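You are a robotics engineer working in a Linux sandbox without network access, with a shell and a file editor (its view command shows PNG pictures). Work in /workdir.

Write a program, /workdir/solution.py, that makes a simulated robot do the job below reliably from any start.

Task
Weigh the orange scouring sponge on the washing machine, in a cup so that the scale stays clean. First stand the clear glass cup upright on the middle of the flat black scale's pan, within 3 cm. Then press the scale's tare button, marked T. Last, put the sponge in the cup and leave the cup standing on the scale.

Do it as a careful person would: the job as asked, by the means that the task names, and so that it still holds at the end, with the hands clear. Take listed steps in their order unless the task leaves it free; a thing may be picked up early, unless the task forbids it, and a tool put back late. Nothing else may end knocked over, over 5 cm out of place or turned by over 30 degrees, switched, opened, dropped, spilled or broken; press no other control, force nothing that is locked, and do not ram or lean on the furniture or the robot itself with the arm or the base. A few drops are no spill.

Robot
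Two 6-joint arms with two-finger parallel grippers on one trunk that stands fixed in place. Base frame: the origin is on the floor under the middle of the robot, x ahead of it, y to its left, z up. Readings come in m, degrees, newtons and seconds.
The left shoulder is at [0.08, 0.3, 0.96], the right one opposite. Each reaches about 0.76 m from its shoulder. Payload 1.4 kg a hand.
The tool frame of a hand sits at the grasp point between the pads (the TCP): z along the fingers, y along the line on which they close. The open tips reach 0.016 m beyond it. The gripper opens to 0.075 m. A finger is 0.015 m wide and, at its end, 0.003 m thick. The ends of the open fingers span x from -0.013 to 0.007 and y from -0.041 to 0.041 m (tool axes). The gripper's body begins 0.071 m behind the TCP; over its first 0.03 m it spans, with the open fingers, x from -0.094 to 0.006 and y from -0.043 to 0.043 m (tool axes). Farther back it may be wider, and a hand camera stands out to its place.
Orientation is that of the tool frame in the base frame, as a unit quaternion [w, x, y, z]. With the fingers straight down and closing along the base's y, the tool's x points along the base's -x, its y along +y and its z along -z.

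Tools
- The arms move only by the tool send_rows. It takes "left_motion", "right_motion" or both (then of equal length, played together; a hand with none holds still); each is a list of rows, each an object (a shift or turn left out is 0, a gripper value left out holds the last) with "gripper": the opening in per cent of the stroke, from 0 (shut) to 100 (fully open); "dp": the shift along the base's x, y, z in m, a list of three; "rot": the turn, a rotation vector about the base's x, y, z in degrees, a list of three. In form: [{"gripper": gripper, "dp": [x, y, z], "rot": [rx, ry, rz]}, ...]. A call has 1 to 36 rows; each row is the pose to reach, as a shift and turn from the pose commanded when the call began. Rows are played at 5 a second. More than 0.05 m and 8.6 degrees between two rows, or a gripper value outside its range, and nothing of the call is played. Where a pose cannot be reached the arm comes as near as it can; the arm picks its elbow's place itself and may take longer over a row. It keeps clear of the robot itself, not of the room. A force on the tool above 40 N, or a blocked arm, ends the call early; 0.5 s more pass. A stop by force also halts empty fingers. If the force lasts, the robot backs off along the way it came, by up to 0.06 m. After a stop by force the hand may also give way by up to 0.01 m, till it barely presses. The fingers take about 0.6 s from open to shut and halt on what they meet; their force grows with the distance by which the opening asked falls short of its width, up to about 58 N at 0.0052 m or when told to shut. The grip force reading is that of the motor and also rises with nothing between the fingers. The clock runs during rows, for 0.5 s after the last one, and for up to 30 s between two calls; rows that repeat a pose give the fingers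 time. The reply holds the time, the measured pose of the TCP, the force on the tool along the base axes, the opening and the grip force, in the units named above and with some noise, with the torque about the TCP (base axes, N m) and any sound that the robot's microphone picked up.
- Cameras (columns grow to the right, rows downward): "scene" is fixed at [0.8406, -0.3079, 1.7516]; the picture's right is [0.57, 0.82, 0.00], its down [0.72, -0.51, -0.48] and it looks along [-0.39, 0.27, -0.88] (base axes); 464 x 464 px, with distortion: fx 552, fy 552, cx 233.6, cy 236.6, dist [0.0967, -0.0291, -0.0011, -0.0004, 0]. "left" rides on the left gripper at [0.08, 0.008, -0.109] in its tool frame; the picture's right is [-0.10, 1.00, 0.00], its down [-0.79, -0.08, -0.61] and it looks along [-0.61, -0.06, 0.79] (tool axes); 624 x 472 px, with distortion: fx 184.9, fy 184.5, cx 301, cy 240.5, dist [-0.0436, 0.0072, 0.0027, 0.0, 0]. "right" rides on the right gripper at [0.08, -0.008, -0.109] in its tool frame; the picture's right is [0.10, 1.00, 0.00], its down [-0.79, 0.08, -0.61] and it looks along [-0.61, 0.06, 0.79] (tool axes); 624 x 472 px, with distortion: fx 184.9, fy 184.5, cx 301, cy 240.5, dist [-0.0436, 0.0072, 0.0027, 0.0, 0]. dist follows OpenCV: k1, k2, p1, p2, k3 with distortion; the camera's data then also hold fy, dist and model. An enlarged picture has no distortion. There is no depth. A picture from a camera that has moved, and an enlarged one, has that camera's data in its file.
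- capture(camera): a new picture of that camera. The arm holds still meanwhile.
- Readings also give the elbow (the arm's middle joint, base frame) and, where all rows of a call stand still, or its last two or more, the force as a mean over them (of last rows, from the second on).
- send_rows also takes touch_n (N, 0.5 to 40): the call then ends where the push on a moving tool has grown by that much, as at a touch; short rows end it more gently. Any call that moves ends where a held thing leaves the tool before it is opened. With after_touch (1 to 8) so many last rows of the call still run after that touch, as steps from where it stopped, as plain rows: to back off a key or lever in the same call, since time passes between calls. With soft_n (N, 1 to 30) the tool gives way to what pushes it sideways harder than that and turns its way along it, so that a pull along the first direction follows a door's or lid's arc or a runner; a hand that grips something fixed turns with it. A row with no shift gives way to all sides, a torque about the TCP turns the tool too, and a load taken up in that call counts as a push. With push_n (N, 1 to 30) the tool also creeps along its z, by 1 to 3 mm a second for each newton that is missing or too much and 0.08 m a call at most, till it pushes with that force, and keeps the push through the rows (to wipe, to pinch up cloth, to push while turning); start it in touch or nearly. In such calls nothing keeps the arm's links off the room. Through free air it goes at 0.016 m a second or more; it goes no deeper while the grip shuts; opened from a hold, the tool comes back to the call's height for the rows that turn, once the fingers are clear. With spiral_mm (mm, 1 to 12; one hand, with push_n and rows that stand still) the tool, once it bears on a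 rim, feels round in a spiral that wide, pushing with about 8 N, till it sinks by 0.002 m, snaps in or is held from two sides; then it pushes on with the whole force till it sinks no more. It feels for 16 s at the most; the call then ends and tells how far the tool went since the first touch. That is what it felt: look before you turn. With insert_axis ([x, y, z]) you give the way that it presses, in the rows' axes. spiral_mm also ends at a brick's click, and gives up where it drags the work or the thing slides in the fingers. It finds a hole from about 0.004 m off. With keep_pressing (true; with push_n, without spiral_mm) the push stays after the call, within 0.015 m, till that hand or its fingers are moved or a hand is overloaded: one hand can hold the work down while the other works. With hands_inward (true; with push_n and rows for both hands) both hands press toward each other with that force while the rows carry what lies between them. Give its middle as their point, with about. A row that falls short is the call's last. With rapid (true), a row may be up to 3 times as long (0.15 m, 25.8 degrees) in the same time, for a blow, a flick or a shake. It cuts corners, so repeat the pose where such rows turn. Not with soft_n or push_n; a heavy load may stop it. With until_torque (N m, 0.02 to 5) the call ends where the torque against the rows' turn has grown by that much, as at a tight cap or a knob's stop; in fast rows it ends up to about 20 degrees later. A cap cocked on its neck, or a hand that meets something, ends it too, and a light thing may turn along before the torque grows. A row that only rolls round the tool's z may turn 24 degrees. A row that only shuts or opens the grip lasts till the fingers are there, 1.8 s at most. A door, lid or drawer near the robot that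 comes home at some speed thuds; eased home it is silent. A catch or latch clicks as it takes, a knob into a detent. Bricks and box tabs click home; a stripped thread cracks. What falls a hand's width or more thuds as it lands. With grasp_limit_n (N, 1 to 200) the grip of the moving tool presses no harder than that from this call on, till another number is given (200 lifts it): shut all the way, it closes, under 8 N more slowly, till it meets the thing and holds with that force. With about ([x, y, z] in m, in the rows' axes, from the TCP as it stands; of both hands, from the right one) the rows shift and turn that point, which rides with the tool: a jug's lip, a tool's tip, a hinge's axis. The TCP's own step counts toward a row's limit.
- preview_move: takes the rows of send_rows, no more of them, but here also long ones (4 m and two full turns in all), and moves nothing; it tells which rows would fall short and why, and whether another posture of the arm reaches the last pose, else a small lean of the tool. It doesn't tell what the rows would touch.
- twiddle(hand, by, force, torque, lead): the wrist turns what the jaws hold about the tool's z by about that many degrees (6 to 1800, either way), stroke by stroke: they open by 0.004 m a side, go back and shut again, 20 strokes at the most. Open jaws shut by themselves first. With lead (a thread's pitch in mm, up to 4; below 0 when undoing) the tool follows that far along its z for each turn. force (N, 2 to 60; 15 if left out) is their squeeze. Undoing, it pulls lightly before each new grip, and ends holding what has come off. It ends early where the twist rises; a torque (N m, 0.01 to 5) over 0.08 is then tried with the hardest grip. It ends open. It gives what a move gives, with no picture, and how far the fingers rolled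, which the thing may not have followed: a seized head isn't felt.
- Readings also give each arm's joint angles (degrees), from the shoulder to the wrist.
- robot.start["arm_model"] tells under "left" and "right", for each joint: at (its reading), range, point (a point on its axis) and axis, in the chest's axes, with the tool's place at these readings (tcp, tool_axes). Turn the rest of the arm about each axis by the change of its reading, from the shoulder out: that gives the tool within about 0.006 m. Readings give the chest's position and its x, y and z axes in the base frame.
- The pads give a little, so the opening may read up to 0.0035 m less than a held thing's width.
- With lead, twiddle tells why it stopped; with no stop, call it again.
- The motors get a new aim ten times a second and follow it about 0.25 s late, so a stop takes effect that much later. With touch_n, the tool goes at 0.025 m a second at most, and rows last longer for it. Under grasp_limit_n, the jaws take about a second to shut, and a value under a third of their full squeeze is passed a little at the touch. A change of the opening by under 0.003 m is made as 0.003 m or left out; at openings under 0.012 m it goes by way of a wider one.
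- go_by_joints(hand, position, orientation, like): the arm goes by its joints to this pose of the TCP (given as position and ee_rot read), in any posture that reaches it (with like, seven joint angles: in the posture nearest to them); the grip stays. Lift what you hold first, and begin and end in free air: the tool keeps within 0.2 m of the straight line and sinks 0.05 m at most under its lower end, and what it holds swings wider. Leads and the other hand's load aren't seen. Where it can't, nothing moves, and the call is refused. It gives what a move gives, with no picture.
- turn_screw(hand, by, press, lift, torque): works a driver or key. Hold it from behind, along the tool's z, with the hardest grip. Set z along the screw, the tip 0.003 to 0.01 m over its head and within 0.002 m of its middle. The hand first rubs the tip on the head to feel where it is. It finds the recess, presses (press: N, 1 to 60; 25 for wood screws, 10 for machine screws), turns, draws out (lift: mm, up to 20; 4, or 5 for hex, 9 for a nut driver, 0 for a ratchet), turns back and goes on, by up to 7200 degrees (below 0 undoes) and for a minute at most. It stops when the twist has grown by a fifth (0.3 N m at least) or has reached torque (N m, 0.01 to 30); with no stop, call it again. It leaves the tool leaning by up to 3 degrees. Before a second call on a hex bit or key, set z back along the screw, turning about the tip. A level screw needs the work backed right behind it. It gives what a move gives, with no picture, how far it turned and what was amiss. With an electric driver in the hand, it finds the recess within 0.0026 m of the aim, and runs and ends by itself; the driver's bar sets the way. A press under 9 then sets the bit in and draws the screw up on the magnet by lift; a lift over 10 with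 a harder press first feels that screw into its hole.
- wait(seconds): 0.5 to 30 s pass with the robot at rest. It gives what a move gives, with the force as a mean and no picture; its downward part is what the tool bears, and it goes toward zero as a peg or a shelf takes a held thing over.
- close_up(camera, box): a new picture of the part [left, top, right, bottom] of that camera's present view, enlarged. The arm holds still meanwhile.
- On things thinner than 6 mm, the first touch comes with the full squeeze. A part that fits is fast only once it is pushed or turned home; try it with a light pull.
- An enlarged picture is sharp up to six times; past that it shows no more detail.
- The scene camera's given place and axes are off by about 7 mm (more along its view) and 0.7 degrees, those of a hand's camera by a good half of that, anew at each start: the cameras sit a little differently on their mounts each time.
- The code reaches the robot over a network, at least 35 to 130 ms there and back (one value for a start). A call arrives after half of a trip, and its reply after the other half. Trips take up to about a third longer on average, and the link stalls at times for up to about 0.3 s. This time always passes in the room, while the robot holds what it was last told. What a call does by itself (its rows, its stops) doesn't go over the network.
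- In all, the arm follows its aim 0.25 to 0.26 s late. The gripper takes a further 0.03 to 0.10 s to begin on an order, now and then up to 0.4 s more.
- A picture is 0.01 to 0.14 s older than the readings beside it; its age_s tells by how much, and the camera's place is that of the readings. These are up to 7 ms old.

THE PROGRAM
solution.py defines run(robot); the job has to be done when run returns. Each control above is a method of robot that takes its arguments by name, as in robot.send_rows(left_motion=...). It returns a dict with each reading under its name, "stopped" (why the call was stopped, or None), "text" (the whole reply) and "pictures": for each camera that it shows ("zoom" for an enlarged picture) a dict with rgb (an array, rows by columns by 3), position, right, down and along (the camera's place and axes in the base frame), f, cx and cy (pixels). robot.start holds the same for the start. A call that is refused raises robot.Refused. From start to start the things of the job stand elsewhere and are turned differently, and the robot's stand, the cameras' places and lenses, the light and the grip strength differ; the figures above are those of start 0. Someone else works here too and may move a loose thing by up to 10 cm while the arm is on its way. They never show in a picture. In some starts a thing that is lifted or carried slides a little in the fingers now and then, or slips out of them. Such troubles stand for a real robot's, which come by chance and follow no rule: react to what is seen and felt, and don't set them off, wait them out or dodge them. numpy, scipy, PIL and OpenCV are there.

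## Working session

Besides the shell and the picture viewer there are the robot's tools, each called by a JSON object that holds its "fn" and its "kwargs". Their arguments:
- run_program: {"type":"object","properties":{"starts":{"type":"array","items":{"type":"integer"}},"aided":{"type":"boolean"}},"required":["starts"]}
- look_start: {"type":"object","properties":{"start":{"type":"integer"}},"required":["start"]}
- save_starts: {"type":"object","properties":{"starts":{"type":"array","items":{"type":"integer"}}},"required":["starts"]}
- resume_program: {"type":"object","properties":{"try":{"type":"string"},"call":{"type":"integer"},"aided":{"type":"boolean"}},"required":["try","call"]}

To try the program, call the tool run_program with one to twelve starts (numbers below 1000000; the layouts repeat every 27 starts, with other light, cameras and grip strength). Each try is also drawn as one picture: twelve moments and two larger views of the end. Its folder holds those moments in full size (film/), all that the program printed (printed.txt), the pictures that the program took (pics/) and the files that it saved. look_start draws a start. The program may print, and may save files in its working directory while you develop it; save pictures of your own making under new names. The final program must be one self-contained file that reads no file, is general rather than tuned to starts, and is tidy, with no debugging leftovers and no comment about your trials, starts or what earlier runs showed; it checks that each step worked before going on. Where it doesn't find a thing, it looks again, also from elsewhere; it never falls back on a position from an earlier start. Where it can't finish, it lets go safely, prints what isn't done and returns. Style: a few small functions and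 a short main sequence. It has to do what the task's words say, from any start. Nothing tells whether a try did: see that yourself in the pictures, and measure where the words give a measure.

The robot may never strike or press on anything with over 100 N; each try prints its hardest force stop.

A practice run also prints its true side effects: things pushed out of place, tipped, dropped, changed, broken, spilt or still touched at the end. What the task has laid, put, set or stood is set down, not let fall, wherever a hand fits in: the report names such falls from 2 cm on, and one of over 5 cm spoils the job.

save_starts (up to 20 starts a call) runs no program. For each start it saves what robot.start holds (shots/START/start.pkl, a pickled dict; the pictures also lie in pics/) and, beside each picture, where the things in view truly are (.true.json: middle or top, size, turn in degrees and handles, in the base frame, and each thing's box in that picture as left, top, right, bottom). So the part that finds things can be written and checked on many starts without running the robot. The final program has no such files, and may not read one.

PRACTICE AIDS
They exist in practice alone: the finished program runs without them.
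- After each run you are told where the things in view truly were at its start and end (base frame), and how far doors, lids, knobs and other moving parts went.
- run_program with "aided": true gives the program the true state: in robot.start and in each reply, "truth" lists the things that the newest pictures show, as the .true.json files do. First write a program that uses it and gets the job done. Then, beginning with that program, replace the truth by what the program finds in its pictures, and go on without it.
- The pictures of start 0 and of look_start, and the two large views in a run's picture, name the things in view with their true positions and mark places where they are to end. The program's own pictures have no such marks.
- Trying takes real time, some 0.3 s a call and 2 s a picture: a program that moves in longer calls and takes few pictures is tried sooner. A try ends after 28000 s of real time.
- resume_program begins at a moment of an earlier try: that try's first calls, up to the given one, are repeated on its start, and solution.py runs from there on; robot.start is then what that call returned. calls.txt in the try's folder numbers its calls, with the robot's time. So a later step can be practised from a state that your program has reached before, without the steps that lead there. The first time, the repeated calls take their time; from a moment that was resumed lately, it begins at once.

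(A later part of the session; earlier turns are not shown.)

```bash
cd /workdir && cat src/f_task.py
```

```text
# ---- Poses

def tool_axes(heading, pitch):
    """Fingers down, then tipped up toward `heading` by `pitch`."""
    return turn(UP, heading) @ turn([0, 1, 0], 180 - pitch)


def first_reached(hand, poses, choices, room=5):
    """The first choice for which the arm reaches all of poses(choice), or None."""
    return next((choice for choice in choices if hand.reaches(poses(choice), room)), None)


def pinch_pose(edge, heading, pitch, depth):
    """Fingers reaching `depth` below a point on a thing's top edge, with what they cover centred on it."""
    R, slope = tool_axes(heading, pitch), np.radians(pitch)
    return edge + ahead(heading, (depth * np.tan(slope) - 0.014 * np.cos(slope)) / 2, 0, -depth) - R @ TIP, R


def raised(hand, pose, height):
    """The pose higher up and a little nearer to the shoulder."""
    return pose[0] + ahead(hand.bearing(pose[0]), -0.25 * height, 0, height), pose[1]


def lowest(R):
    """The least height of the TCP at which the hand's camera clears the scale."""
    return TOP + SCALE_HEIGHT + 0.018 - (R @ CAMERA)[2]


def hover(hand, place, back=0.03):
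    """Brings the hand well above the things, to where its camera looks down at a place."""
    heading = hand.bearing(place)

    def pose(choice):
        return np.r_[place[:2], TOP + 0.18] - ahead(heading, back + choice[0]), tool_axes(heading, choice[1])
    choices = [(more, pitch) for more in np.arange(0, 0.5, 0.01) for pitch in range(20, 46, 2)]
    hand.move(*pose(first_reached(hand, lambda choice: [pose(choice)], choices, 7) or choices[0]))


def park(hand):
    hand.move(hand.chain.base + [0.2, 0, 0.05], tool_axes(0, 15))


# ---- Finding the things

def survey(robot, hands):
    """Finds the scale and brings the nearer hand's camera into line with it."""
    for back, side in ((0.12, 0.0), (0.16, 0.05), (0.09, -0.04)):
        scale = spot_scale(Scene(robot), np.array([0.6, 0.0]), 0.55)
        for hand in hands:
            scale = scale or spot_scale(hand, hand.p + [0.3, 0, 0], 0.35)
        if scale is None:
            for hand in hands:
                hand.move(hand.chain.base + [0.2, side, 0.03 + back], tool_axes(0, 30))
            continue
        hand = min(hands, key=lambda hand: apart(hand.chain.base, scale[0]))
        hover(hand, scale[0] + [0, side, 0], back)
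        if hand.measure_mount() and hand.locate(scale):
            return hand, scale
        park(hand)
    raise Unfinished("the scale was not found")


def guesses(hand, scale, spot, near):
    """Places to look for a thing: where it was, where the scene camera has it, where the hand sees it from afar."""
    yield near
    for side in (0.0, 0.1, -0.05):
        park(hand)
        yield spot(Scene(hand.robot), scale[0], 0.33)
        hover(hand, scale[0] + [0, side, 0], 0.12)
        hand.locate(scale)
        yield spot(hand, scale[0], 0.28)


def seek_cup(hand, scale, near):
    def spot(camera, place, reach):
        return spot_cup(camera, scale, place, reach)
    for guess in guesses(hand, scale, spot, near):
        if guess is not None:
            hover(hand, guess + 0.25 * (scale[0] - guess))
            hand.locate(scale)
            cup = check_cup(hand, ground(scale, guess))
            cup = spot(hand, guess, 0.1) if cup is None else cup
            if cup is not None:
                return cup
    raise Unfinished("the glass is not to be seen standing upright")


def seek_sponge(hand, scale, near):
    def spot(camera, place, reach):
        return (spot_sponge(camera, place, reach) or [None])[0]
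    for guess in guesses(hand, scale, spot, near):
        if guess is not None:
            hover(hand, guess, 0.06)
            sponge = spot_sponge(hand, guess, 0.03) or spot_sponge(hand, guess, 0.12)
            if sponge:
                return sponge
    raise Unfinished("the sponge is not to be seen where it can be taken")


# ---- The glass

def rim_pose(hand, foot, pitch):
    heading = hand.bearing(foot)
    return pinch_pose(foot + ahead(heading, 0, -CUP_RADIUS, CUP_HEIGHT), heading, pitch, 0.018)


def steer_by_cup(hand, cup):
    """From close by, corrects the hand's place by the glass. False if that is no longer there."""
    seen = check_cup(hand, cup, 0.34, 0.02)
    if seen is None or apart(seen, cup) > 0.036:
        return False
    hand.shift += cup - seen
    return True


def draw_nearer(hand, scale, cup):
    """Draws a glass that is too far for a grip on its rim toward the robot, lightly between the fingertips."""
    heading = hand.bearing(cup)

    def pose(pitch, back, up=0.0):
        R = tool_axes(heading, pitch)
        return np.r_[cup[:2], max(TOP + 0.07, lowest(R) - 0.003)] + ahead(heading, -0.013 - back, 0, up), R

    def approach(back, up):
        hand.settle(*pose(pitch, back, up), within=0.003)
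        return steer_by_cup(hand, cup)

    def pinch(back):
        hand.jaws(OPEN)
        hand.settle(*pose(pitch, back), step=0.005)
        hand.jaws(0.071, 5, grasp_limit_n=3)
        note("drag", None, hand, pose(pitch, back)[0], pitch, back)
        return hand.grip > 2 and hand.width > 0.072
    pitch = first_reached(hand, lambda pitch: [pose(pitch, 0.008)], range(60, 76), 3) or 76
    hand.jaws(OPEN)
    if approach(0.06, 0.045) and approach(0.04, 0) and any(pinch(back) for back in (0.016, 0.01, 0.004, -0.002)):
        pulls = [ahead(heading + side, -0.045) for side in sorted(range(-75, 76, 5), key=abs)]
        pull = max(pulls, key=lambda pull: min(off_scale(scale, cup + pull), CUP_FOOT + 0.02))
        hand.move(hand.p + pull + 0.003 * UP, pose(pitch, 0)[1], step=0.004)
        note("drag2", None, hand, pose(pitch, 0)[0], pitch)
        cup = cup + pull
    hand.jaws(OPEN)
    hand.move(hand.p + ahead(heading, -0.035, 0, 0.04), hand.R)
    return cup


def carry_cup(hand, scale, cup, pan, pitch):
    """Takes the glass by its rim and stands it on the pan. Returns where it should be now."""
    grip = rim_pose(hand, cup, pitch)
    hand.jaws(0.034)
    hand.settle(*raised(hand, grip, 0.04), within=0.003)
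    if not steer_by_cup(hand, cup):
        return cup
    hand.move(*grip, step=0.008)
    hand.jaws(0, 5, grasp_limit_n=25)
    note("rim", None, hand, grip[0], pitch)
    hand.taken_at, hand.load, p, R = grip, CUP_MASS, *rim_pose(hand, pan, pitch)
    lift = raised(hand, grip, pan[2] + 0.015 - cup[2])
    if hand.width > 0.002:
        hand.settle(*lift, step=0.012, within=0.005)
        note("lift", None, hand, lift[0])
    if hand.width > 0.002 and hand.p[2] > lift[0][2] - 0.007:
        hand.settle(p + 0.015 * UP, R, step=0.012, within=0.004)
        note("carry", None, hand, p + 0.015 * UP)
        hand.locate(scale, far=0.035)
        foot = check_cup(hand, pan + hand.p - p, 0.3)
        p = p if foot is None else hand.p + pan - foot
    else:
        p, R = np.r_[hand.p[:2], grip[0][2]], hand.R
    if hand.width > 0.002:
        hand.move(p + 0.008 * UP, R, step=0.005)
        hand.move(p - 0.001 * UP, R, step=0.004)
        note("down", None, hand, p)
        hand.load = 0.0
        hand.move(hand.p - 0.001 * UP, R)
        note("down", None, hand, p)
    release(hand, 0.03)
    return ground(scale, hand.p + ahead(hand.bearing(hand.p), 0.01, CUP_RADIUS))


def release(hand, width):
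    hand.jaws(width)
    hand.load, hand.taken_at = 0.0, None
    hand.move(*raised(hand, (hand.p, hand.R), 0.045), step=0.012)


def stand_cup(hand, scale, cup, within):
    """Sees to it that the glass stands that near the pan's middle, and returns its foot."""
    pan = placed(scale, PAN)
    for _ in range(14):
        cup = seek_cup(hand, scale, cup)
        if apart(cup, pan) < within:
            return cup
        pitch = first_reached(hand, lambda pitch: [raised(hand, rim_pose(hand, foot, pitch), height)
                                                   for foot in (cup, pan) for height in (0, 0.04)], range(25, 68))
        cup = carry_cup(hand, scale, cup, pan, pitch) if pitch else draw_nearer(hand, scale, cup)
    raise Unfinished("the glass does not stand on the middle of the pan")


# ---- The tare button

def press_tare(hand, scale):
    button = placed(scale, TARE)

    def pose(pitch, height):
        R = tool_axes(hand.bearing(button), pitch)
        return button + height * UP - R @ TIP, R
    pitch = first_reached(hand, lambda pitch: [pose(pitch, 0), pose(pitch, 0.12)], range(30, 56)) or 56
    hand.move(*pose(pitch, 0.12))
    hand.jaws(0, grasp_limit_n=10)
    for depth in (0.008, 0.014, 0.02, 0.026):
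        hand.move(*pose(pitch, 0.06), step=0.015)
        hand.locate(scale)
        hand.settle(*pose(pitch, 0.008), step=0.015)
        hand.move(*pose(pitch, -depth), step=0.004)
        note("press", None, hand, pose(pitch, 0)[0], pitch)
        clicked = "click" in hand.heard
        if clicked:
            break
    hand.move(*pose(pitch, 0.12), step=0.015)
    if not clicked:
        raise Unfinished("the tare button did not click")


# ---- The sponge

def take_sponge(hand, sponge):
    """Pinches the sponge across its thickness and lifts it. Returns the pitch and its near lower edge in tool axes, or None."""
    top, radial = sponge[0], hand.bearing(sponge[0])
    along = radial + (np.degrees(np.arctan2(sponge[1][1, 1], sponge[1][0, 1])) - radial + 90) % 180 - 90

    def pose(pitch, back=0.0, up=0.0):
        """At the edge of its reach the hand stands more askew, and the fingers turn the sponge as they slide in."""
        skew = np.interp(pitch, [45, 58], [20, 30])
        heading = along + np.clip(radial - along, -skew, skew)
        depth = min(0.022, pinch_pose(top, heading, pitch, 0)[0][2] - lowest(tool_axes(heading, pitch)))
        slide = depth * np.tan(np.radians(pitch)) / 2
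        p, R = pinch_pose(top + ahead(heading, slide) - ahead(along, slide), heading, pitch, depth)
        return raised(hand, (p + back * (depth + 0.006) * R[:, 2] / R[2, 2], R), up)
    pitch = first_reached(hand, lambda pitch: [pose(pitch), pose(pitch, up=0.075)], range(10, 70))
    if pitch is None:
        raise Unfinished("the sponge is out of reach")
    hand.jaws(np.interp(pitch, [30, 58], [0.055, 0.06]))
    hand.move(*pose(pitch, 1, 0.075))
    hand.settle(*pose(pitch, 1, np.interp(pitch, [30, 58], [0.012, 0.07])), step=0.015, within=0.003)
    seen = spot_sponge(hand, top, 0.015)
    if seen is None or apart(seen[0], top) > 0.02:
        hand.move(*pose(pitch, 1, 0.075))
        return None
    top = seen[0]
    hand.settle(*pose(pitch, 1), step=0.01)
    note("sentry", None, hand, pose(pitch, 1)[0], pitch)
    hand.move(*pose(pitch), step=0.005)
    note("sdown", hand.look(block(top, 0.05, 0.04)), hand, pose(pitch)[0], pitch, radial - along)
    hand.jaws(0.018, grasp_limit_n=200)
    lengthwise = unit(np.cross(hand.R[:, 1], UP))
    hand.taken_at, edge = pose(pitch), hand.R.T @ (top - SPONGE_LENGTH / 2 * lengthwise - SPONGE_HEIGHT * UP - hand.p)
    note("sgrip", None, hand, pose(pitch)[0])
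    hand.move(*pose(pitch, up=0.075), step=0.012)
    note("slift", hand.look(block(hand.p - 0.02 * UP, 0.05, 0.05)), hand, None)
    if hand.grip > 3:
        return pitch, edge * [1, 0, 1]
    put_back(hand)


def mouth_pose(cup, heading, pitch, forward, up):
    """The TCP that far beyond the middle of the glass's mouth, and that high over it."""
    return cup + ahead(heading, forward, 0, CUP_HEIGHT + up), tool_axes(heading, pitch)


def insert_sponge(hand, cup, heading, taken, edge):
    """Lowers the held sponge, tipped so that its near lower edge leads, till it rests cornerwise in the glass's mouth."""
    def pose(pitch, height):
        tip = np.radians(2 * (pitch - taken))
        p, R = mouth_pose(cup, heading, pitch, -0.035 * np.cos(tip), height - 0.035 * np.sin(tip))
        return p - R @ edge, R
    wanted = min(taken + 45, 84)
    pitch = first_reached(hand, lambda pitch: [pose(pitch, 0.05), pose(pitch, 0)],
                          sorted(range(taken + 10, 86), key=lambda pitch: abs(pitch - wanted)))
    if pitch is None:
        raise Unfinished("the glass is out of reach with the sponge")
    p, R = pose(pitch, 0.05)
    partly = Rotation.from_rotvec(0.4 * turn_between(hand.R, R), True).as_matrix() @ hand.R
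    hand.move(np.r_[(0.6 * hand.p + 0.4 * p)[:2], p[2] + 0.005], partly, step=0.015)
    hand.settle(p, R, step=0.015, within=0.003)
    if not steer_by_cup(hand, cup):
        return put_back(hand)
    note("held", None, hand, p, taken, pitch)
    hand.settle(*pose(pitch, 0.036), step=0.005)
    note("held", None, hand, pose(pitch, 0.036)[0])
    hand.move(*pose(pitch, -0.008), step=0.004)
    note("into", hand.look(block(cup + CUP_HEIGHT * UP, 0.06, 0.06)), hand, pose(pitch, -0.008)[0])
    release(hand, 0.055)


def turn_sponge(hand, cup, heading):
    """Takes a new grip on the sponge that rests cornerwise in the glass's mouth, turns it onto its end and lowers it in."""
    def grip(pitch, up=0.0):
        return mouth_pose(cup, heading, pitch, 0.017, 0.026 + up)

    def turned(by, depth):
        """The sponge's end is over the middle of the mouth, its lowest edge that deep in it."""
        cos, sin = np.cos(np.radians(43 + by)), np.sin(np.radians(43 + by))
        p, R = mouth_pose(cup, heading, pitch + by, 0.002 + 0.054 * cos, 0.054 * sin + 0.03 * cos - depth)
        return np.r_[p[:2], max(p[2], lowest(R) + 0.008)], R
    pitch = first_reached(hand, lambda pitch: [grip(pitch), grip(pitch, 0.03)], range(25, 66)) or 66
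    by = min(47, 90 - pitch)
    hand.jaws(0.066)
    hand.settle(*raised(hand, grip(pitch), 0.055), within=0.003)
    if not steer_by_cup(hand, cup):
        return
    hand.move(*grip(pitch), step=0.008)
    note("turn", None, hand, grip(pitch)[0], pitch, by)
    hand.jaws(0.018, grasp_limit_n=200)
    hand.move(*turned(17, 0.008), step=0.006)
    note("turn", None, hand, turned(17, 0.008)[0])
    hand.move(*turned(by, 0.006), step=0.006)
    note("turn", None, hand, turned(by, 0.006)[0])
    hand.move(*turned(by, 0.044), step=0.004)
    note("turn", hand.look(block(cup + CUP_HEIGHT * UP, 0.06, 0.06)), hand, turned(by, 0.044)[0])
    release(hand, 0.05)


def push_sponge(hand, cup, heading):
    """Presses the sponge farther down into the glass with the sides of the fingers."""
    def pose(up):
        p, R = mouth_pose(cup, heading, 65, 0.008, up)
        return p - R @ TIP, R
    hand.settle(*pose(0.055), within=0.003)
    hand.jaws(0.016)
    if steer_by_cup(hand, cup):
        hand.move(*pose(0.035), step=0.005)
        hand.load = -0.3
        hand.move(*pose(-0.006), step=0.004)
        note("poke", hand.look(block(cup + CUP_HEIGHT * UP, 0.06, 0.06)), hand, pose(-0.006)[0])
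        hand.load = 0.0
        hand.move(*pose(0.055), step=0.012)


def put_sponge(hand, scale, cup):
    """Sees to it that the sponge is down in the glass, and the glass still on the middle of the pan."""
    near, heading = None, hand.bearing(cup)
    for _ in range(10):
        cup = stand_cup(hand, scale, cup, within=0.024)
        filled, out = sponge_at_cup(hand, cup)
        if filled < 0.12:
            sponge = seek_sponge(hand, scale, near)
            near, grip = sponge[0], take_sponge(hand, sponge)
            heading = max(hand.bearing(cup) + np.array([-12, 12]), key=lambda way: apart(cup - ahead(way, 0.12), near))
            if grip:
                insert_sponge(hand, cup, heading, *grip)
        elif out > 0.09:
            turn_sponge(hand, cup, heading)
        elif out > 0.02:
            push_sponge(hand, cup, heading)
        else:
            return
    raise Unfinished("the sponge is not down in the glass")


def put_back(hand):
    """Sets what the hand still holds down where it took it."""
    if hand.taken_at:
        hand.move(*raised(hand, hand.taken_at, max(0.0, hand.p[2] - hand.taken_at[0][2])), step=0.012)
        hand.move(*hand.taken_at, step=0.006)
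        release(hand, hand.width + 0.025)


def run(robot):
    hands = [Hand(robot, side) for side in ("left", "right")]
    try:
        for hand in hands:
            park(hand)
        hand, scale = survey(robot, hands)
        cup = stand_cup(hand, scale, spot_cup(Scene(robot), scale, scale[0], 0.33), within=0.014)
        press_tare(hand, scale)
        put_sponge(hand, scale, cup)
        print("Done: the sponge is in the glass on the tared scale.")
    except (Unfinished, robot.Refused) as trouble:
        print("Not done:", trouble)
    for hand in hands:
        put_back(hand)
        park(hand)
```

```bash
cd /workdir && cat src/c_vis.py src/d_see.py
```

```text
# ---- Pictures

def project(pic, points):
    d = np.asarray(points) - pic["position"]
    depth = np.maximum(d @ pic["along"], 1e-3)
    x, y = d @ pic["right"] / depth, d @ pic["down"] / depth
    k1, k2, p1, p2, k3 = pic.get("dist", np.zeros(5))
    r2 = np.minimum(x * x + y * y, 9.0)
    g = 1 + r2 * (k1 + r2 * (k2 + r2 * k3))
    u = x * g + 2 * p1 * x * y + p2 * (r2 + 2 * x * x)
    v = y * g + p1 * (r2 + 2 * y * y) + 2 * p2 * x * y
    return np.stack([pic["cx"] + pic["f"] * u, pic["cy"] + pic.get("fy", pic["f"]) * v], -1)


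def in_view(pic, lines, at=0.0):
    """Those of the strokes about a place that the picture shows."""
    uv = project(pic, at + lines.mean(1))
    return lines[((uv > 4) & (uv < np.array(pic["rgb"].shape[1::-1]) - 4)).all(1)]


def reframe(pic, R, p):
    """The picture with its camera turned by R and then shifted by p."""
    return {**pic, "position": R @ pic["position"] + p, **{k: R @ pic[k] for k in ("right", "down", "along")}}


def take(robot, camera, view, points=None):
    """A new picture; enlarged to these points, as `view` shows them, if any are given."""
    if points is None:
        return robot.capture(camera=camera)["pictures"][camera]
    size = np.array(view["rgb"].shape[1::-1])
    uv = np.clip(project(view, np.reshape(points, (-1, 3))), 0, size)
    half = size / 2 * np.clip(max(1.15 * np.ptp(uv, axis=0) / size), 1 / 6, 1)
    middle = np.clip((uv.min(0) + uv.max(0)) / 2, half, size - half)
    return robot.close_up(camera=camera, box=[int(v) for v in (*(middle - half), *(middle + half))])["pictures"]["zoom"]


def sample(image, uv, beyond=np.nan):
    return ndimage.map_coordinates(image, [uv[..., 1], uv[..., 0]], order=1, cval=beyond)


def log_colours(rgb, blur=0.8):
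    return np.log(cv2.GaussianBlur(rgb.astype(np.float32), (0, 0), blur) + 25)


def step_edge(image):
    """Strength of a step from dark to bright along a stroke's normal."""
    return lambda uv, n: sample(image, uv + n) - sample(image, uv - n)


def colour_edge(pic):
    """Strength of any change of colour across a stroke."""
    planes = log_colours(pic["rgb"]).transpose(2, 0, 1)
    return lambda uv, n: np.sqrt(sum(step_edge(plane)(uv, n) ** 2 for plane in planes) / 3)


def fit_edges(pic, strength, least, model, spread, reaches, start=0.0):
    """Moves the strokes model(x) onto the picture's edges; x has zero mean and this spread.

    Returns x and the share of the strokes that then lie on an edge."""
    spread = np.asarray(spread, float)
    x = np.zeros(len(spread)) + start
    for reach in reaches:
        lines = model(x)
        ends = project(pic, lines)
        mid, n = project(pic, lines.mean(1)), unit((ends[:, 1] - ends[:, 0])[:, ::-1] * [-1, 1] + 1e-9)
        wide = np.maximum(2.5, reach * pic["f"] / np.linalg.norm(lines.mean(1) - pic["position"], axis=1))
        s = wide[:, None] * np.linspace(-1, 1, 4 * int(min(wide.max(), 60)) + 1)
        g = np.nan_to_num(strength(mid[:, None] + s[..., None] * n[:, None], n[:, None]))
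        rows, k = np.arange(len(g)), (g * (1 - 0.4 * (s / wide[:, None]) ** 2)).argmax(1)
        found = g[rows, k] > least
        w = np.maximum(g - 0.6 * g[rows, k, None], 0) * (abs(s - s[rows, k, None]) < 2.1) + 1e-12
        edge = mid + n * ((w * s).sum(1) / w.sum(1))[:, None]

        def miss(x):
            return np.sum((project(pic, model(x).mean(1)) - edge) * n, 1) / np.maximum(0.5, wide / 5)
        for _ in range(6):
            r = miss(x)
            J = np.stack([miss(x + 1e-3 * e) - r for e in np.diag(spread)], 1) * 1e3
            w = found / (1 + r * r) ** 1.5
            x = x - spread * np.linalg.solve(J.T @ (w[:, None] * J) + np.eye(len(x)), J.T @ (w * r) + x / spread)
    return x, np.mean(found & (abs(miss(x)) < 2))


def match(pic, image, near, reach, size, contrasts):
    """Score and pose of a level pattern that fits within `size`.

    contrasts(xy) lists pairs of its parts; of each pair the first is the brighter in the image."""
    step, best = size / 70, (0.0, (near, np.eye(3)))
    places = grid(near, reach + size / 2, step)
    plan = sample(image, project(pic, places), np.median(image)).astype(np.float32)
    for axes in (turn(UP, heading) for heading in range(0, 360, 4)):
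        pairs = contrasts((grid(np.zeros(3), size / 2, step) @ axes)[..., :2])
        score = np.prod([np.maximum(cv2.filter2D(plan, -1, a / a.sum() - b / b.sum()), 0) for a, b in pairs], axis=0)
        if score.max() > best[0]:
            best = score.max(), (places.reshape(-1, 3)[score.argmax()], axes)
    return best


def refine(pic, strength, least, outline, pose, depth):
    """Fits outline(pose) of a level thing to the edges, letting its distance be off by about `depth`.

    Returns its pose, the shift along the view that its size asks for, and the share that fits."""
    sight = unit(pose[0] - pic["position"])

    def moved(x):
        return pose[0] + [x[0], x[1], 0], turn(UP, x[2]) @ pose[1]
    x, share = fit_edges(pic, strength, least, lambda x: outline(moved(x)) + x[3] * sight,
                         [0.01, 0.01, 4, depth], [0.008, 0.005, 0.003, 0.002])
    return moved(x), x[3] * sight, share


def line_field(pic, blur):
    """At each pixel the doubled direction across the thin line there, of length 0 (none) to 1 (a clear one)."""
    slope, steps = (cv2.Sobel(image, -1, 1, 0) + 1j * cv2.Sobel(image, -1, 0, 1)
                    for image in (log_colours(pic["rgb"], blur), log_colours(cv2.medianBlur(pic["rgb"], 7), blur)))
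    field, energy, steps = (ndimage.gaussian_filter(a.sum(2), blur) for a in (slope ** 2, abs(slope) ** 2, abs(steps) ** 2))
    return field / (energy + steps + 2 * np.percentile(energy, 25) + 1e-5)


def best_place(pic, field, lines, places):
    """The mean agreement with the picture's lines, and the place, at which these strokes agree best."""
    places = places.reshape(-1, 3)
    ends = project(pic, places[:, None, None] + lines)
    way = (ends[..., 1, :] - ends[..., 0, :]) @ [1, 1j] + 1e-9
    score = -(sample(field, ends.mean(-2), 0) * np.conj(way / abs(way)) ** 2).real.mean(1)
    return score.max(), places[score.argmax()]


# ---- The things in the pictures. A camera is a Hand or the Scene.

class Scene:
    def __init__(self, robot):
        self.robot, self.view = robot, take(robot, "scene", None)

    def look(self, points=None):
        return take(self.robot, "scene", self.view, points)


def scale_strokes(scale, eye):
    """The scale's plate and display as seen from eye, dark on the same side of every stroke."""
    plate = placed(scale, rectangle(0, SCALE_SIZE, 0.006, 0.02))
    outward = np.cross(plate[:, 1] - plate[:, 0], UP)
    plate[..., 2] -= np.where(np.sum(outward * (eye - plate[:, 0]), 1) > 0, 0.004, 0.0005)[:, None]
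    return np.concatenate([plate, placed(scale, rectangle(*DISPLAY, 0.004))[:, ::-1]])


def spot_scale(camera, near, reach):
    """Pose of the dark plate with its bright display, or None."""
    def contrasts(xy):
        plate, display = outside(xy, 0, SCALE_SIZE), outside(xy, *DISPLAY)
        return (abs(plate - 0.01) < 0.006, plate < -0.004), (display < 0, abs(display - 0.007) < 0.004)
    pic = camera.look()
    image = log_colours(pic["rgb"]).mean(2)
    score, pose = match(pic, image, np.r_[near[:2], TOP + SCALE_HEIGHT], reach, 0.3, contrasts)
    pose, _, share = refine(pic, step_edge(image), 0.12, lambda pose: scale_strokes(pose, pic["position"]), pose, 0.02)
    note("scale", pic, camera, pose[0], score, share)
    return pose if score > 0.1 and share > 0.45 else None


def off_scale(scale, place):
    """How far a place lies beside the scale; below 0 over it."""
    return outside(((place - scale[0]) @ scale[1])[:2], 0, SCALE_SIZE)


def ground(scale, place):
    """The point on the scale's plate, or else on the machine's top, under a place."""
    return np.r_[place[:2], TOP + SCALE_HEIGHT * (off_scale(scale, place) < 0)]


def cup_strokes(foot, eye):
    """The lines of the upright glass about its foot, as seen from eye: rim, both faces of the wall, floor and foot."""
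    x, distance = unit((eye - foot) * [1, 1, 0]), apart(eye, foot)
    cos = np.clip((CUP_FOOT + (CUP_RADIUS - CUP_FOOT) * (eye - foot)[2] / CUP_HEIGHT) / distance, 0, 1)
    sides = [strokes([(CUP_FOOT - inward) * out, (CUP_RADIUS - inward) * out + CUP_HEIGHT * UP], 0.006)
             for out in (cos * x + sign * np.sqrt(1 - cos ** 2) * np.cross(UP, x) for sign in (-1, 1)) for inward in (0, CUP_WALL)]
    base = ring(CUP_FOOT, 0, 48)
    return np.concatenate([ring(CUP_RADIUS, CUP_HEIGHT, 48), *sides, ring(0.032, 0.01, 20), base[base.mean(1) @ x > 0]])


def check_cup(camera, foot, least=0.45, slack=0.012):
    """The glass's foot if an enlarged picture shows it within about `slack` of this place, or None."""
    pic = camera.look(block(foot + CUP_HEIGHT / 2 * UP, 0.04 + slack, 0.046 + slack))
    sight = unit(foot + CUP_HEIGHT / 2 * UP - pic["position"])
    side = unit(np.cross(UP, sight))
    across, fits = np.array([side, np.cross(sight, side), sight]), [(0.0, foot)]
    fields = [(line_field(pic, 2.0), slack, 0.002), (line_field(pic, 0.8), 0.002, 0.0005)]
    for place in foot + sight * np.arange(-slack, slack + 0.001, 0.003)[:, None]:
        lines = in_view(pic, cup_strokes(place, pic["position"]), place)
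        if len(lines) > 50:
            for field, reach, step in fields:
                score, place = best_place(pic, field, lines, place + grid(0, reach, step) @ across)
            fits.append((score, place))
    score, place = max(fits, key=lambda fit: fit[0])
    note("cup", pic, camera, place, score, len(lines))
    return place if score > least else None


def spot_cup(camera, scale, near, reach):
    """The foot of the upright glass within reach of a place, or None."""
    pic = camera.look(block(ground(scale, near) + CUP_HEIGHT / 2 * UP, reach + 0.04, 0.05))
    pixel = np.linalg.norm(near - pic["position"]) / pic["f"]
    field, tiles = line_field(pic, max(0.8, 0.00135 / pixel)), grid(near, reach, 0.048).reshape(-1, 3)
    guesses = [best_place(pic, field, cup_strokes(tile, pic["position"])[::2], grid(tile, 0.024, 0.003))
               for tile in (ground(scale, tile) for tile in tiles)]
    note("cups", pic, camera, None, *sorted([g[0] for g in guesses])[::-1][:3])
    checked = (check_cup(camera, ground(scale, guess)) for _, guess in sorted(guesses, key=lambda g: -g[0])[:6])
    return next((foot for foot in checked if foot is not None), None)


def sponge_colours(pic):
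    """1 where the picture has the sponge's orange, -1 where it has its dark green."""
    rgb = cv2.GaussianBlur(pic["rgb"].astype(np.float32), (0, 0), 1.0)
    hue, saturation, value = cv2.cvtColor(rgb, cv2.COLOR_RGB2HSV).transpose(2, 0, 1)
    orange = (abs(hue - 32) < 9.5) & (saturation > 0.55) & (value > 35)
    green = (rgb[..., 1] > 1.1 * np.sqrt(rgb[..., 0] * rgb[..., 2])) & (hue > 55) & (value < 100)
    return orange.astype(np.float32) - green


def spot_sponge(camera, near, reach):
    """Pose of the sponge standing on its long edge within reach of a place, or None."""
    def contrasts(xy):
        foam, pad = outside(xy, *FOAM), outside(xy, *PAD)
        return (foam < 0, abs(foam - 0.003) < 0.003), (foam < 0, pad < 0)
    near = np.r_[near[:2], SPONGE_TOP]
    pic = camera.look(block(near, reach + 0.04, 0.01))
    colours, red = sponge_colours(pic), cv2.GaussianBlur(pic["rgb"][..., 0].astype(np.float32), (0, 0), 1.0)
    red = np.minimum(red / np.percentile(np.r_[red[colours > 0], 255], 85), 1.2)
    score, pose = match(pic, np.where(colours > 0, red ** 2, colours), near, reach, 0.1, contrasts)
    outline = rectangle(*FOAM, 0.002)[:, ::-1]
    pose, nearer, share = refine(pic, step_edge(red), 0.02, lambda pose: placed(pose, outline), pose, 0.003)
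    note("sponge", pic, camera, pose[0] + nearer, score, share)
    return (pose[0] + nearer, pose[1]) if score > 0.45 and share > 0.6 else None


def covered(pic, points):
    """Mask of the smallest convex patch of the picture that holds these points."""
    hull = cv2.convexHull(np.clip(project(pic, np.reshape(points, (-1, 3))), -5000, 5000).astype(np.int32))
    return cv2.fillConvexPoly(np.zeros(pic["rgb"].shape[:2], np.uint8), hull, 1) > 0


def sponge_at_cup(camera, foot):
    """How much of the glass the sponge fills in the picture, and how much sticks out, as shares of the glass."""
    pic = camera.look(block(foot + CUP_HEIGHT * 0.7 * UP, 0.065, 0.075))
    glass = covered(pic, foot + np.r_[ring(CUP_FOOT, 0, 24), ring(CUP_RADIUS + 0.002, CUP_HEIGHT + 0.002, 24)])
    patches, _ = ndimage.label(ndimage.binary_opening(sponge_colours(pic) > 0, iterations=3))
    sponge = np.isin(patches, patches[glass & (patches > 0)])
    note("fill", pic, camera, None, np.sum(sponge & glass) / glass.sum(), np.sum(sponge & ~glass) / glass.sum())
    return np.sum(sponge & glass) / max(1, glass.sum()), np.sum(sponge & ~glass) / max(1, glass.sum())
```

```bash
cd /workdir && cat src/note.py dev/e15.py dev/sum.py; cat dev/show.py; ls dev; ls runs | tail -20
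```

```text
import pickle
LOG, TRUE, LINES = [], {}, []
VERBOSE = ()
mm = lambda v: ",".join(str(int(round(1000 * a))) for a in np.atleast_1d(v))
def _truth(reply):
    for t in reply.get("truth") or []:
        if not (t["name"] == "tumbler" and "top" in t): TRUE[t["name"]] = t
_take = take
def take(robot, camera, view, points=None):
    class Spy:
        def capture(self, **k): r = robot.capture(**k); _truth(r); return r
        def close_up(self, **k): r = robot.close_up(**k); _truth(r); return r
    return _take(Spy(), camera, view, points)
def say(*a):
    LINES.append(" ".join(map(str, a))); open("notes.txt", "w").write("\n".join(LINES) + "\n")
def note(tag, pic, cam, place=None, *vals):
    if tag == "reply":
        _truth(pic); cam.last = pic
        if hasattr(cam, "aim"):
            qa, qm = cam.chain.angles(*cam.aim), cam.chain.angles(cam.read_p, cam.read_R); cup = TRUE.get("tumbler")
            open("trace.txt", "a").write(f"{len(LINES)} t{pic.get('clock')} p {mm(cam.p)} p-aim {mm(cam.read_p - cam.aim[0])} load {mm(cam.load)} dq {np.round(qm - qa, 1)} q {np.round(qm)} J {pic[cam.side + '_joint angles']} w {mm(cam.width)}\n")
        if pic.get("stopped") or pic.get("heard"): say("   !", pic.get("clock"), str(pic.get("stopped"))[:70], pic.get("heard"), "w", mm(cam.width))
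        return
    ish = isinstance(cam, Hand); out = [tag, "H" if ish else "S", *[round(float(v), 2) for v in vals]]
    cup, sp, bk = TRUE.get("tumbler"), TRUE.get("scouring sponge"), TRUE.get("soap basket")
    if tag == "cup": out += ["at", mm(place)] + (["err", mm(place + [0, 0, 0.046] - cup["centre"]), "tilt", cup["tilt"]] if cup else [])
    elif tag == "sponge": out += ["at", mm(place)] + (["err", mm(place - [0, 0, 0.032] - sp["centre"])] if sp else [])
    elif tag == "scale": out += ["at", mm(place)]
    elif place is not None: out += ["off", mm(cam.p - place), "w", mm(cam.width), "g", cam.last[cam.side + "_grasp_force"], "F", np.round(cam.last[cam.side + "_wrist_force"]), "L", mm(cam.load)]
    if sp and cup and tag in ("held", "into", "poke", "fill", "turn"):
        A = turn(UP, cam.bearing(np.array(cup["centre"]))) if ish else np.eye(3); rim = np.array(cup["centre"]) + [0, 0, 0.046]
        out += ["| sp", mm(A.T @ (sp["centre"] - rim)), "top", mm(sp["top_z"] - rim[2]), "cup", mm(cup["centre"]), cup["tilt"]]
    if sp and bk and tag in ("sdown", "slift"):
        out += ["| sp-tcp", mm(cam.R.T @ (sp["centre"] - cam.p)), "bk", mm(bk["centre"]), bk["yaw"]]
    say(*out)
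    if pic is not None:
        LOG.append(dict(tag=tag, pic={**pic, "rgb": cv2.imencode(".png", pic["rgb"])[1]}, truth=dict(TRUE), place=place, vals=vals, **(dict(p=cam.p, R=cam.R, width=cam.width) if ish else {})))
_run = run
def run(robot):
    try: _run(robot)
    finally: pickle.dump(LOG, open("log.pkl", "wb"))


def shot(hand, cup, tag):
    pic = hand.look(block(cup + 0.06 * UP, 0.045, 0.045)); side = Scene(hand.robot).look(block(cup + 0.07 * UP, 0.06, 0.03))
    t = np.array(TRUE["tumbler"]["centre"]); A = turn(UP, hand.bearing(cup))
    shot.t0 = getattr(shot, "t0", t)
    note("side", side, None); note("step", pic, hand)
    say(tag, "tcp-cup", mm(A.T @ (hand.p - cup)), "moved", mm(A.T @ (t - shot.t0)), "w", mm(hand.width), "g", hand.grip, "q", np.round(hand.chain.angles(hand.read_p, hand.read_R)))
def draw_nearer(hand, scale, cup):
    heading = hand.bearing(cup)
    def pose(pitch, back, up=0.0):
        R = tool_axes(heading, pitch)
        return np.r_[cup[:2], max(TOP + 0.07, lowest(R) - 0.003)] + ahead(heading, -0.013 - back, 0, up), R
    pitch = first_reached(hand, lambda pitch: [pose(pitch, 0.008)], range(60, 76), 3) or 76
    hand.jaws(OPEN)
    for up in (0.075, 0.05):
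        hand.settle(*pose(pitch, 0.05, up), within=0.003)
        seen = check_cup(hand, cup, 0.3, 0.02); seen = check_cup(hand, seen, 0.3)
        say("steer", pitch, mm(cup - seen)); hand.shift += cup - seen
    for back in (0.04, 0.028, 0.02, 0.014, 0.008, 0.002):
        hand.jaws(OPEN)
        hand.settle(*pose(pitch, back), step=0.005); shot(hand, cup, f"at {back}")
        if back < 0.025:
            hand.jaws(0.071, 5, grasp_limit_n=3); say("   closed w", round(hand.width, 4), "g", hand.grip)
    hand.move(hand.p + ahead(heading, -0.04) + 0.003 * UP, pose(pitch, 0)[1], step=0.004); shot(hand, cup, "pulled")
    hand.jaws(OPEN); hand.move(hand.p + ahead(heading, -0.035, 0, 0.04), hand.R); shot(hand, cup, "left")
    raise Unfinished("experiment")
import sys,glob,re,numpy as np
# compact view of runs: tag sequence, stops, side contact
for d in sorted(glob.glob(f'/workdir/runs/{sys.argv[1]}_start*'),key=lambda d:int(d.split('start')[-1])):
    try: L=open(d+'/notes.txt').read().splitlines()
    except Exception: print(d,'no notes'); continue
    out=[]
    for l in L:
        w=l.split()
        if w[0]=='!': out.append('['+('click' if 'click' in l else 'thud' if 'thud' in l else ('left%s'%w[-1]) if 'left the' in l else 'BLOCK' if 'blocked' in l else l[4:60])+']')
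        elif w[0]=='cup' and float(w[2])<.48: out.append('c'+w[2][1:])
        elif w[0]=='locate' and float(w[2])<.62: out.append('L'+w[2][1:])
        elif w[0]=='mount' and float(w[2])<.75: out.append('M'+w[2][1:])
        elif w[0]=='sponge' and (float(w[2])<.8 or float(w[3])<.7): out.append(f's{w[1]}{w[2]}/{w[3]}')
        elif w[0]=='rim': out.append(f'rim{w[2][:-2]}w{w[6]}')
        elif w[0] in('drag','drag2','carry','press','sgrip','poke','cups'): out.append(w[0])
        elif w[0] in('into','turn') and '|' in l: out.append(w[0][0]+'('+l.split('| sp ')[1].split()[0]+')'+('' if w[-1]=='0' else 'T'+w[-1]))
        elif w[0] in('into','turn'): out.append(w[0][0])
        elif w[0]=='fill': out.append(f'fill{w[2]}/{w[3]}')
    side=[l.split()[1] for l in open(d+'/trace.txt') if abs(float(re.search(r'dq \[(.*?)\]',l).group(1).split()[0]))>1.5]
    print(d.split('_')[-1],' '.join(out),'SIDE '+','.join(side) if side else '')
import sys,pickle,cv2,numpy as np
sys.path.insert(0,'/workdir/dev')
from mont import mont
# usage: show.py tags|indices(comma) cols size RUN...
tags=sys.argv[1].split(','); S=int(sys.argv[3]); ims=[]
for run in sys.argv[4:]:
  for i,l in enumerate(pickle.load(open(f'runs/{run}/log.pkl','rb'))):
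    if tags!=['all'] and l['tag'] not in tags and str(i) not in tags: continue
    rgb=l['pic']['rgb']; rgb=cv2.imdecode(rgb,1) if rgb.ndim<3 else rgb
    im=(255*(rgb[...,::-1]/255.)**0.75).astype(np.uint8)
    h,w=im.shape[:2]; k=S/max(h,w); im=cv2.resize(im,None,fx=k,fy=k,interpolation=cv2.INTER_AREA if k<1 else cv2.INTER_CUBIC)
    im=cv2.resize(im,(S,int(S*0.76))) if h!=w else np.pad(cv2.resize(im,(int(S*0.76),)*2),((0,0),(0,S-int(S*0.76)),(0,0)))
    cv2.putText(im,f"{run[9:]} {i} {l['tag']}",(4,16),0,0.5,(0,255,255),1); ims.append(im)
cv2.imwrite('dev/m.png',mont(ims,int(sys.argv[2])))
armlib.py
bl.py
cal.py
cal2.py
cal3.py
cases.pkl
clr.py
core.py
d_see_old.py
dbg.py
e1.py
e10.py
e11.py
e12.py
e13.py
e14.py
e15.py
e2.py
e3.py
e4.py
e5.py
e6.py
e7.py
e8.py
e9.py
env.py
env2.py
fing.py
fing2.py
fit0.py
geo.py
hook.py
kin.py
m.png
m0.png
m1.png
m2.png
mk.sh
mont.py
obs.pkl
ov.py
par.py
r2.py
reach.py
see.py
show.py
sum.py
t1.py
t2.py
t20.py
t21.py
t22.py
t23.py
t24.py
t25.py
t26.py
t27.py
t28.py
t29.py
t3.py
t30.py
t31.py
t4.py
t5.py
t6.py
t7.py
tab.py
tab2.py
task.py
util.py
vis.py
026_start17
026_start26
027_start1
027_start14
027_start18
028_start14
028_start20
028_start3
029_start0
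029_start1
029_start10
029_start15
029_start17
029_start19
029_start21
029_start25
029_start26
029_start4
030_start17
030_start26
```

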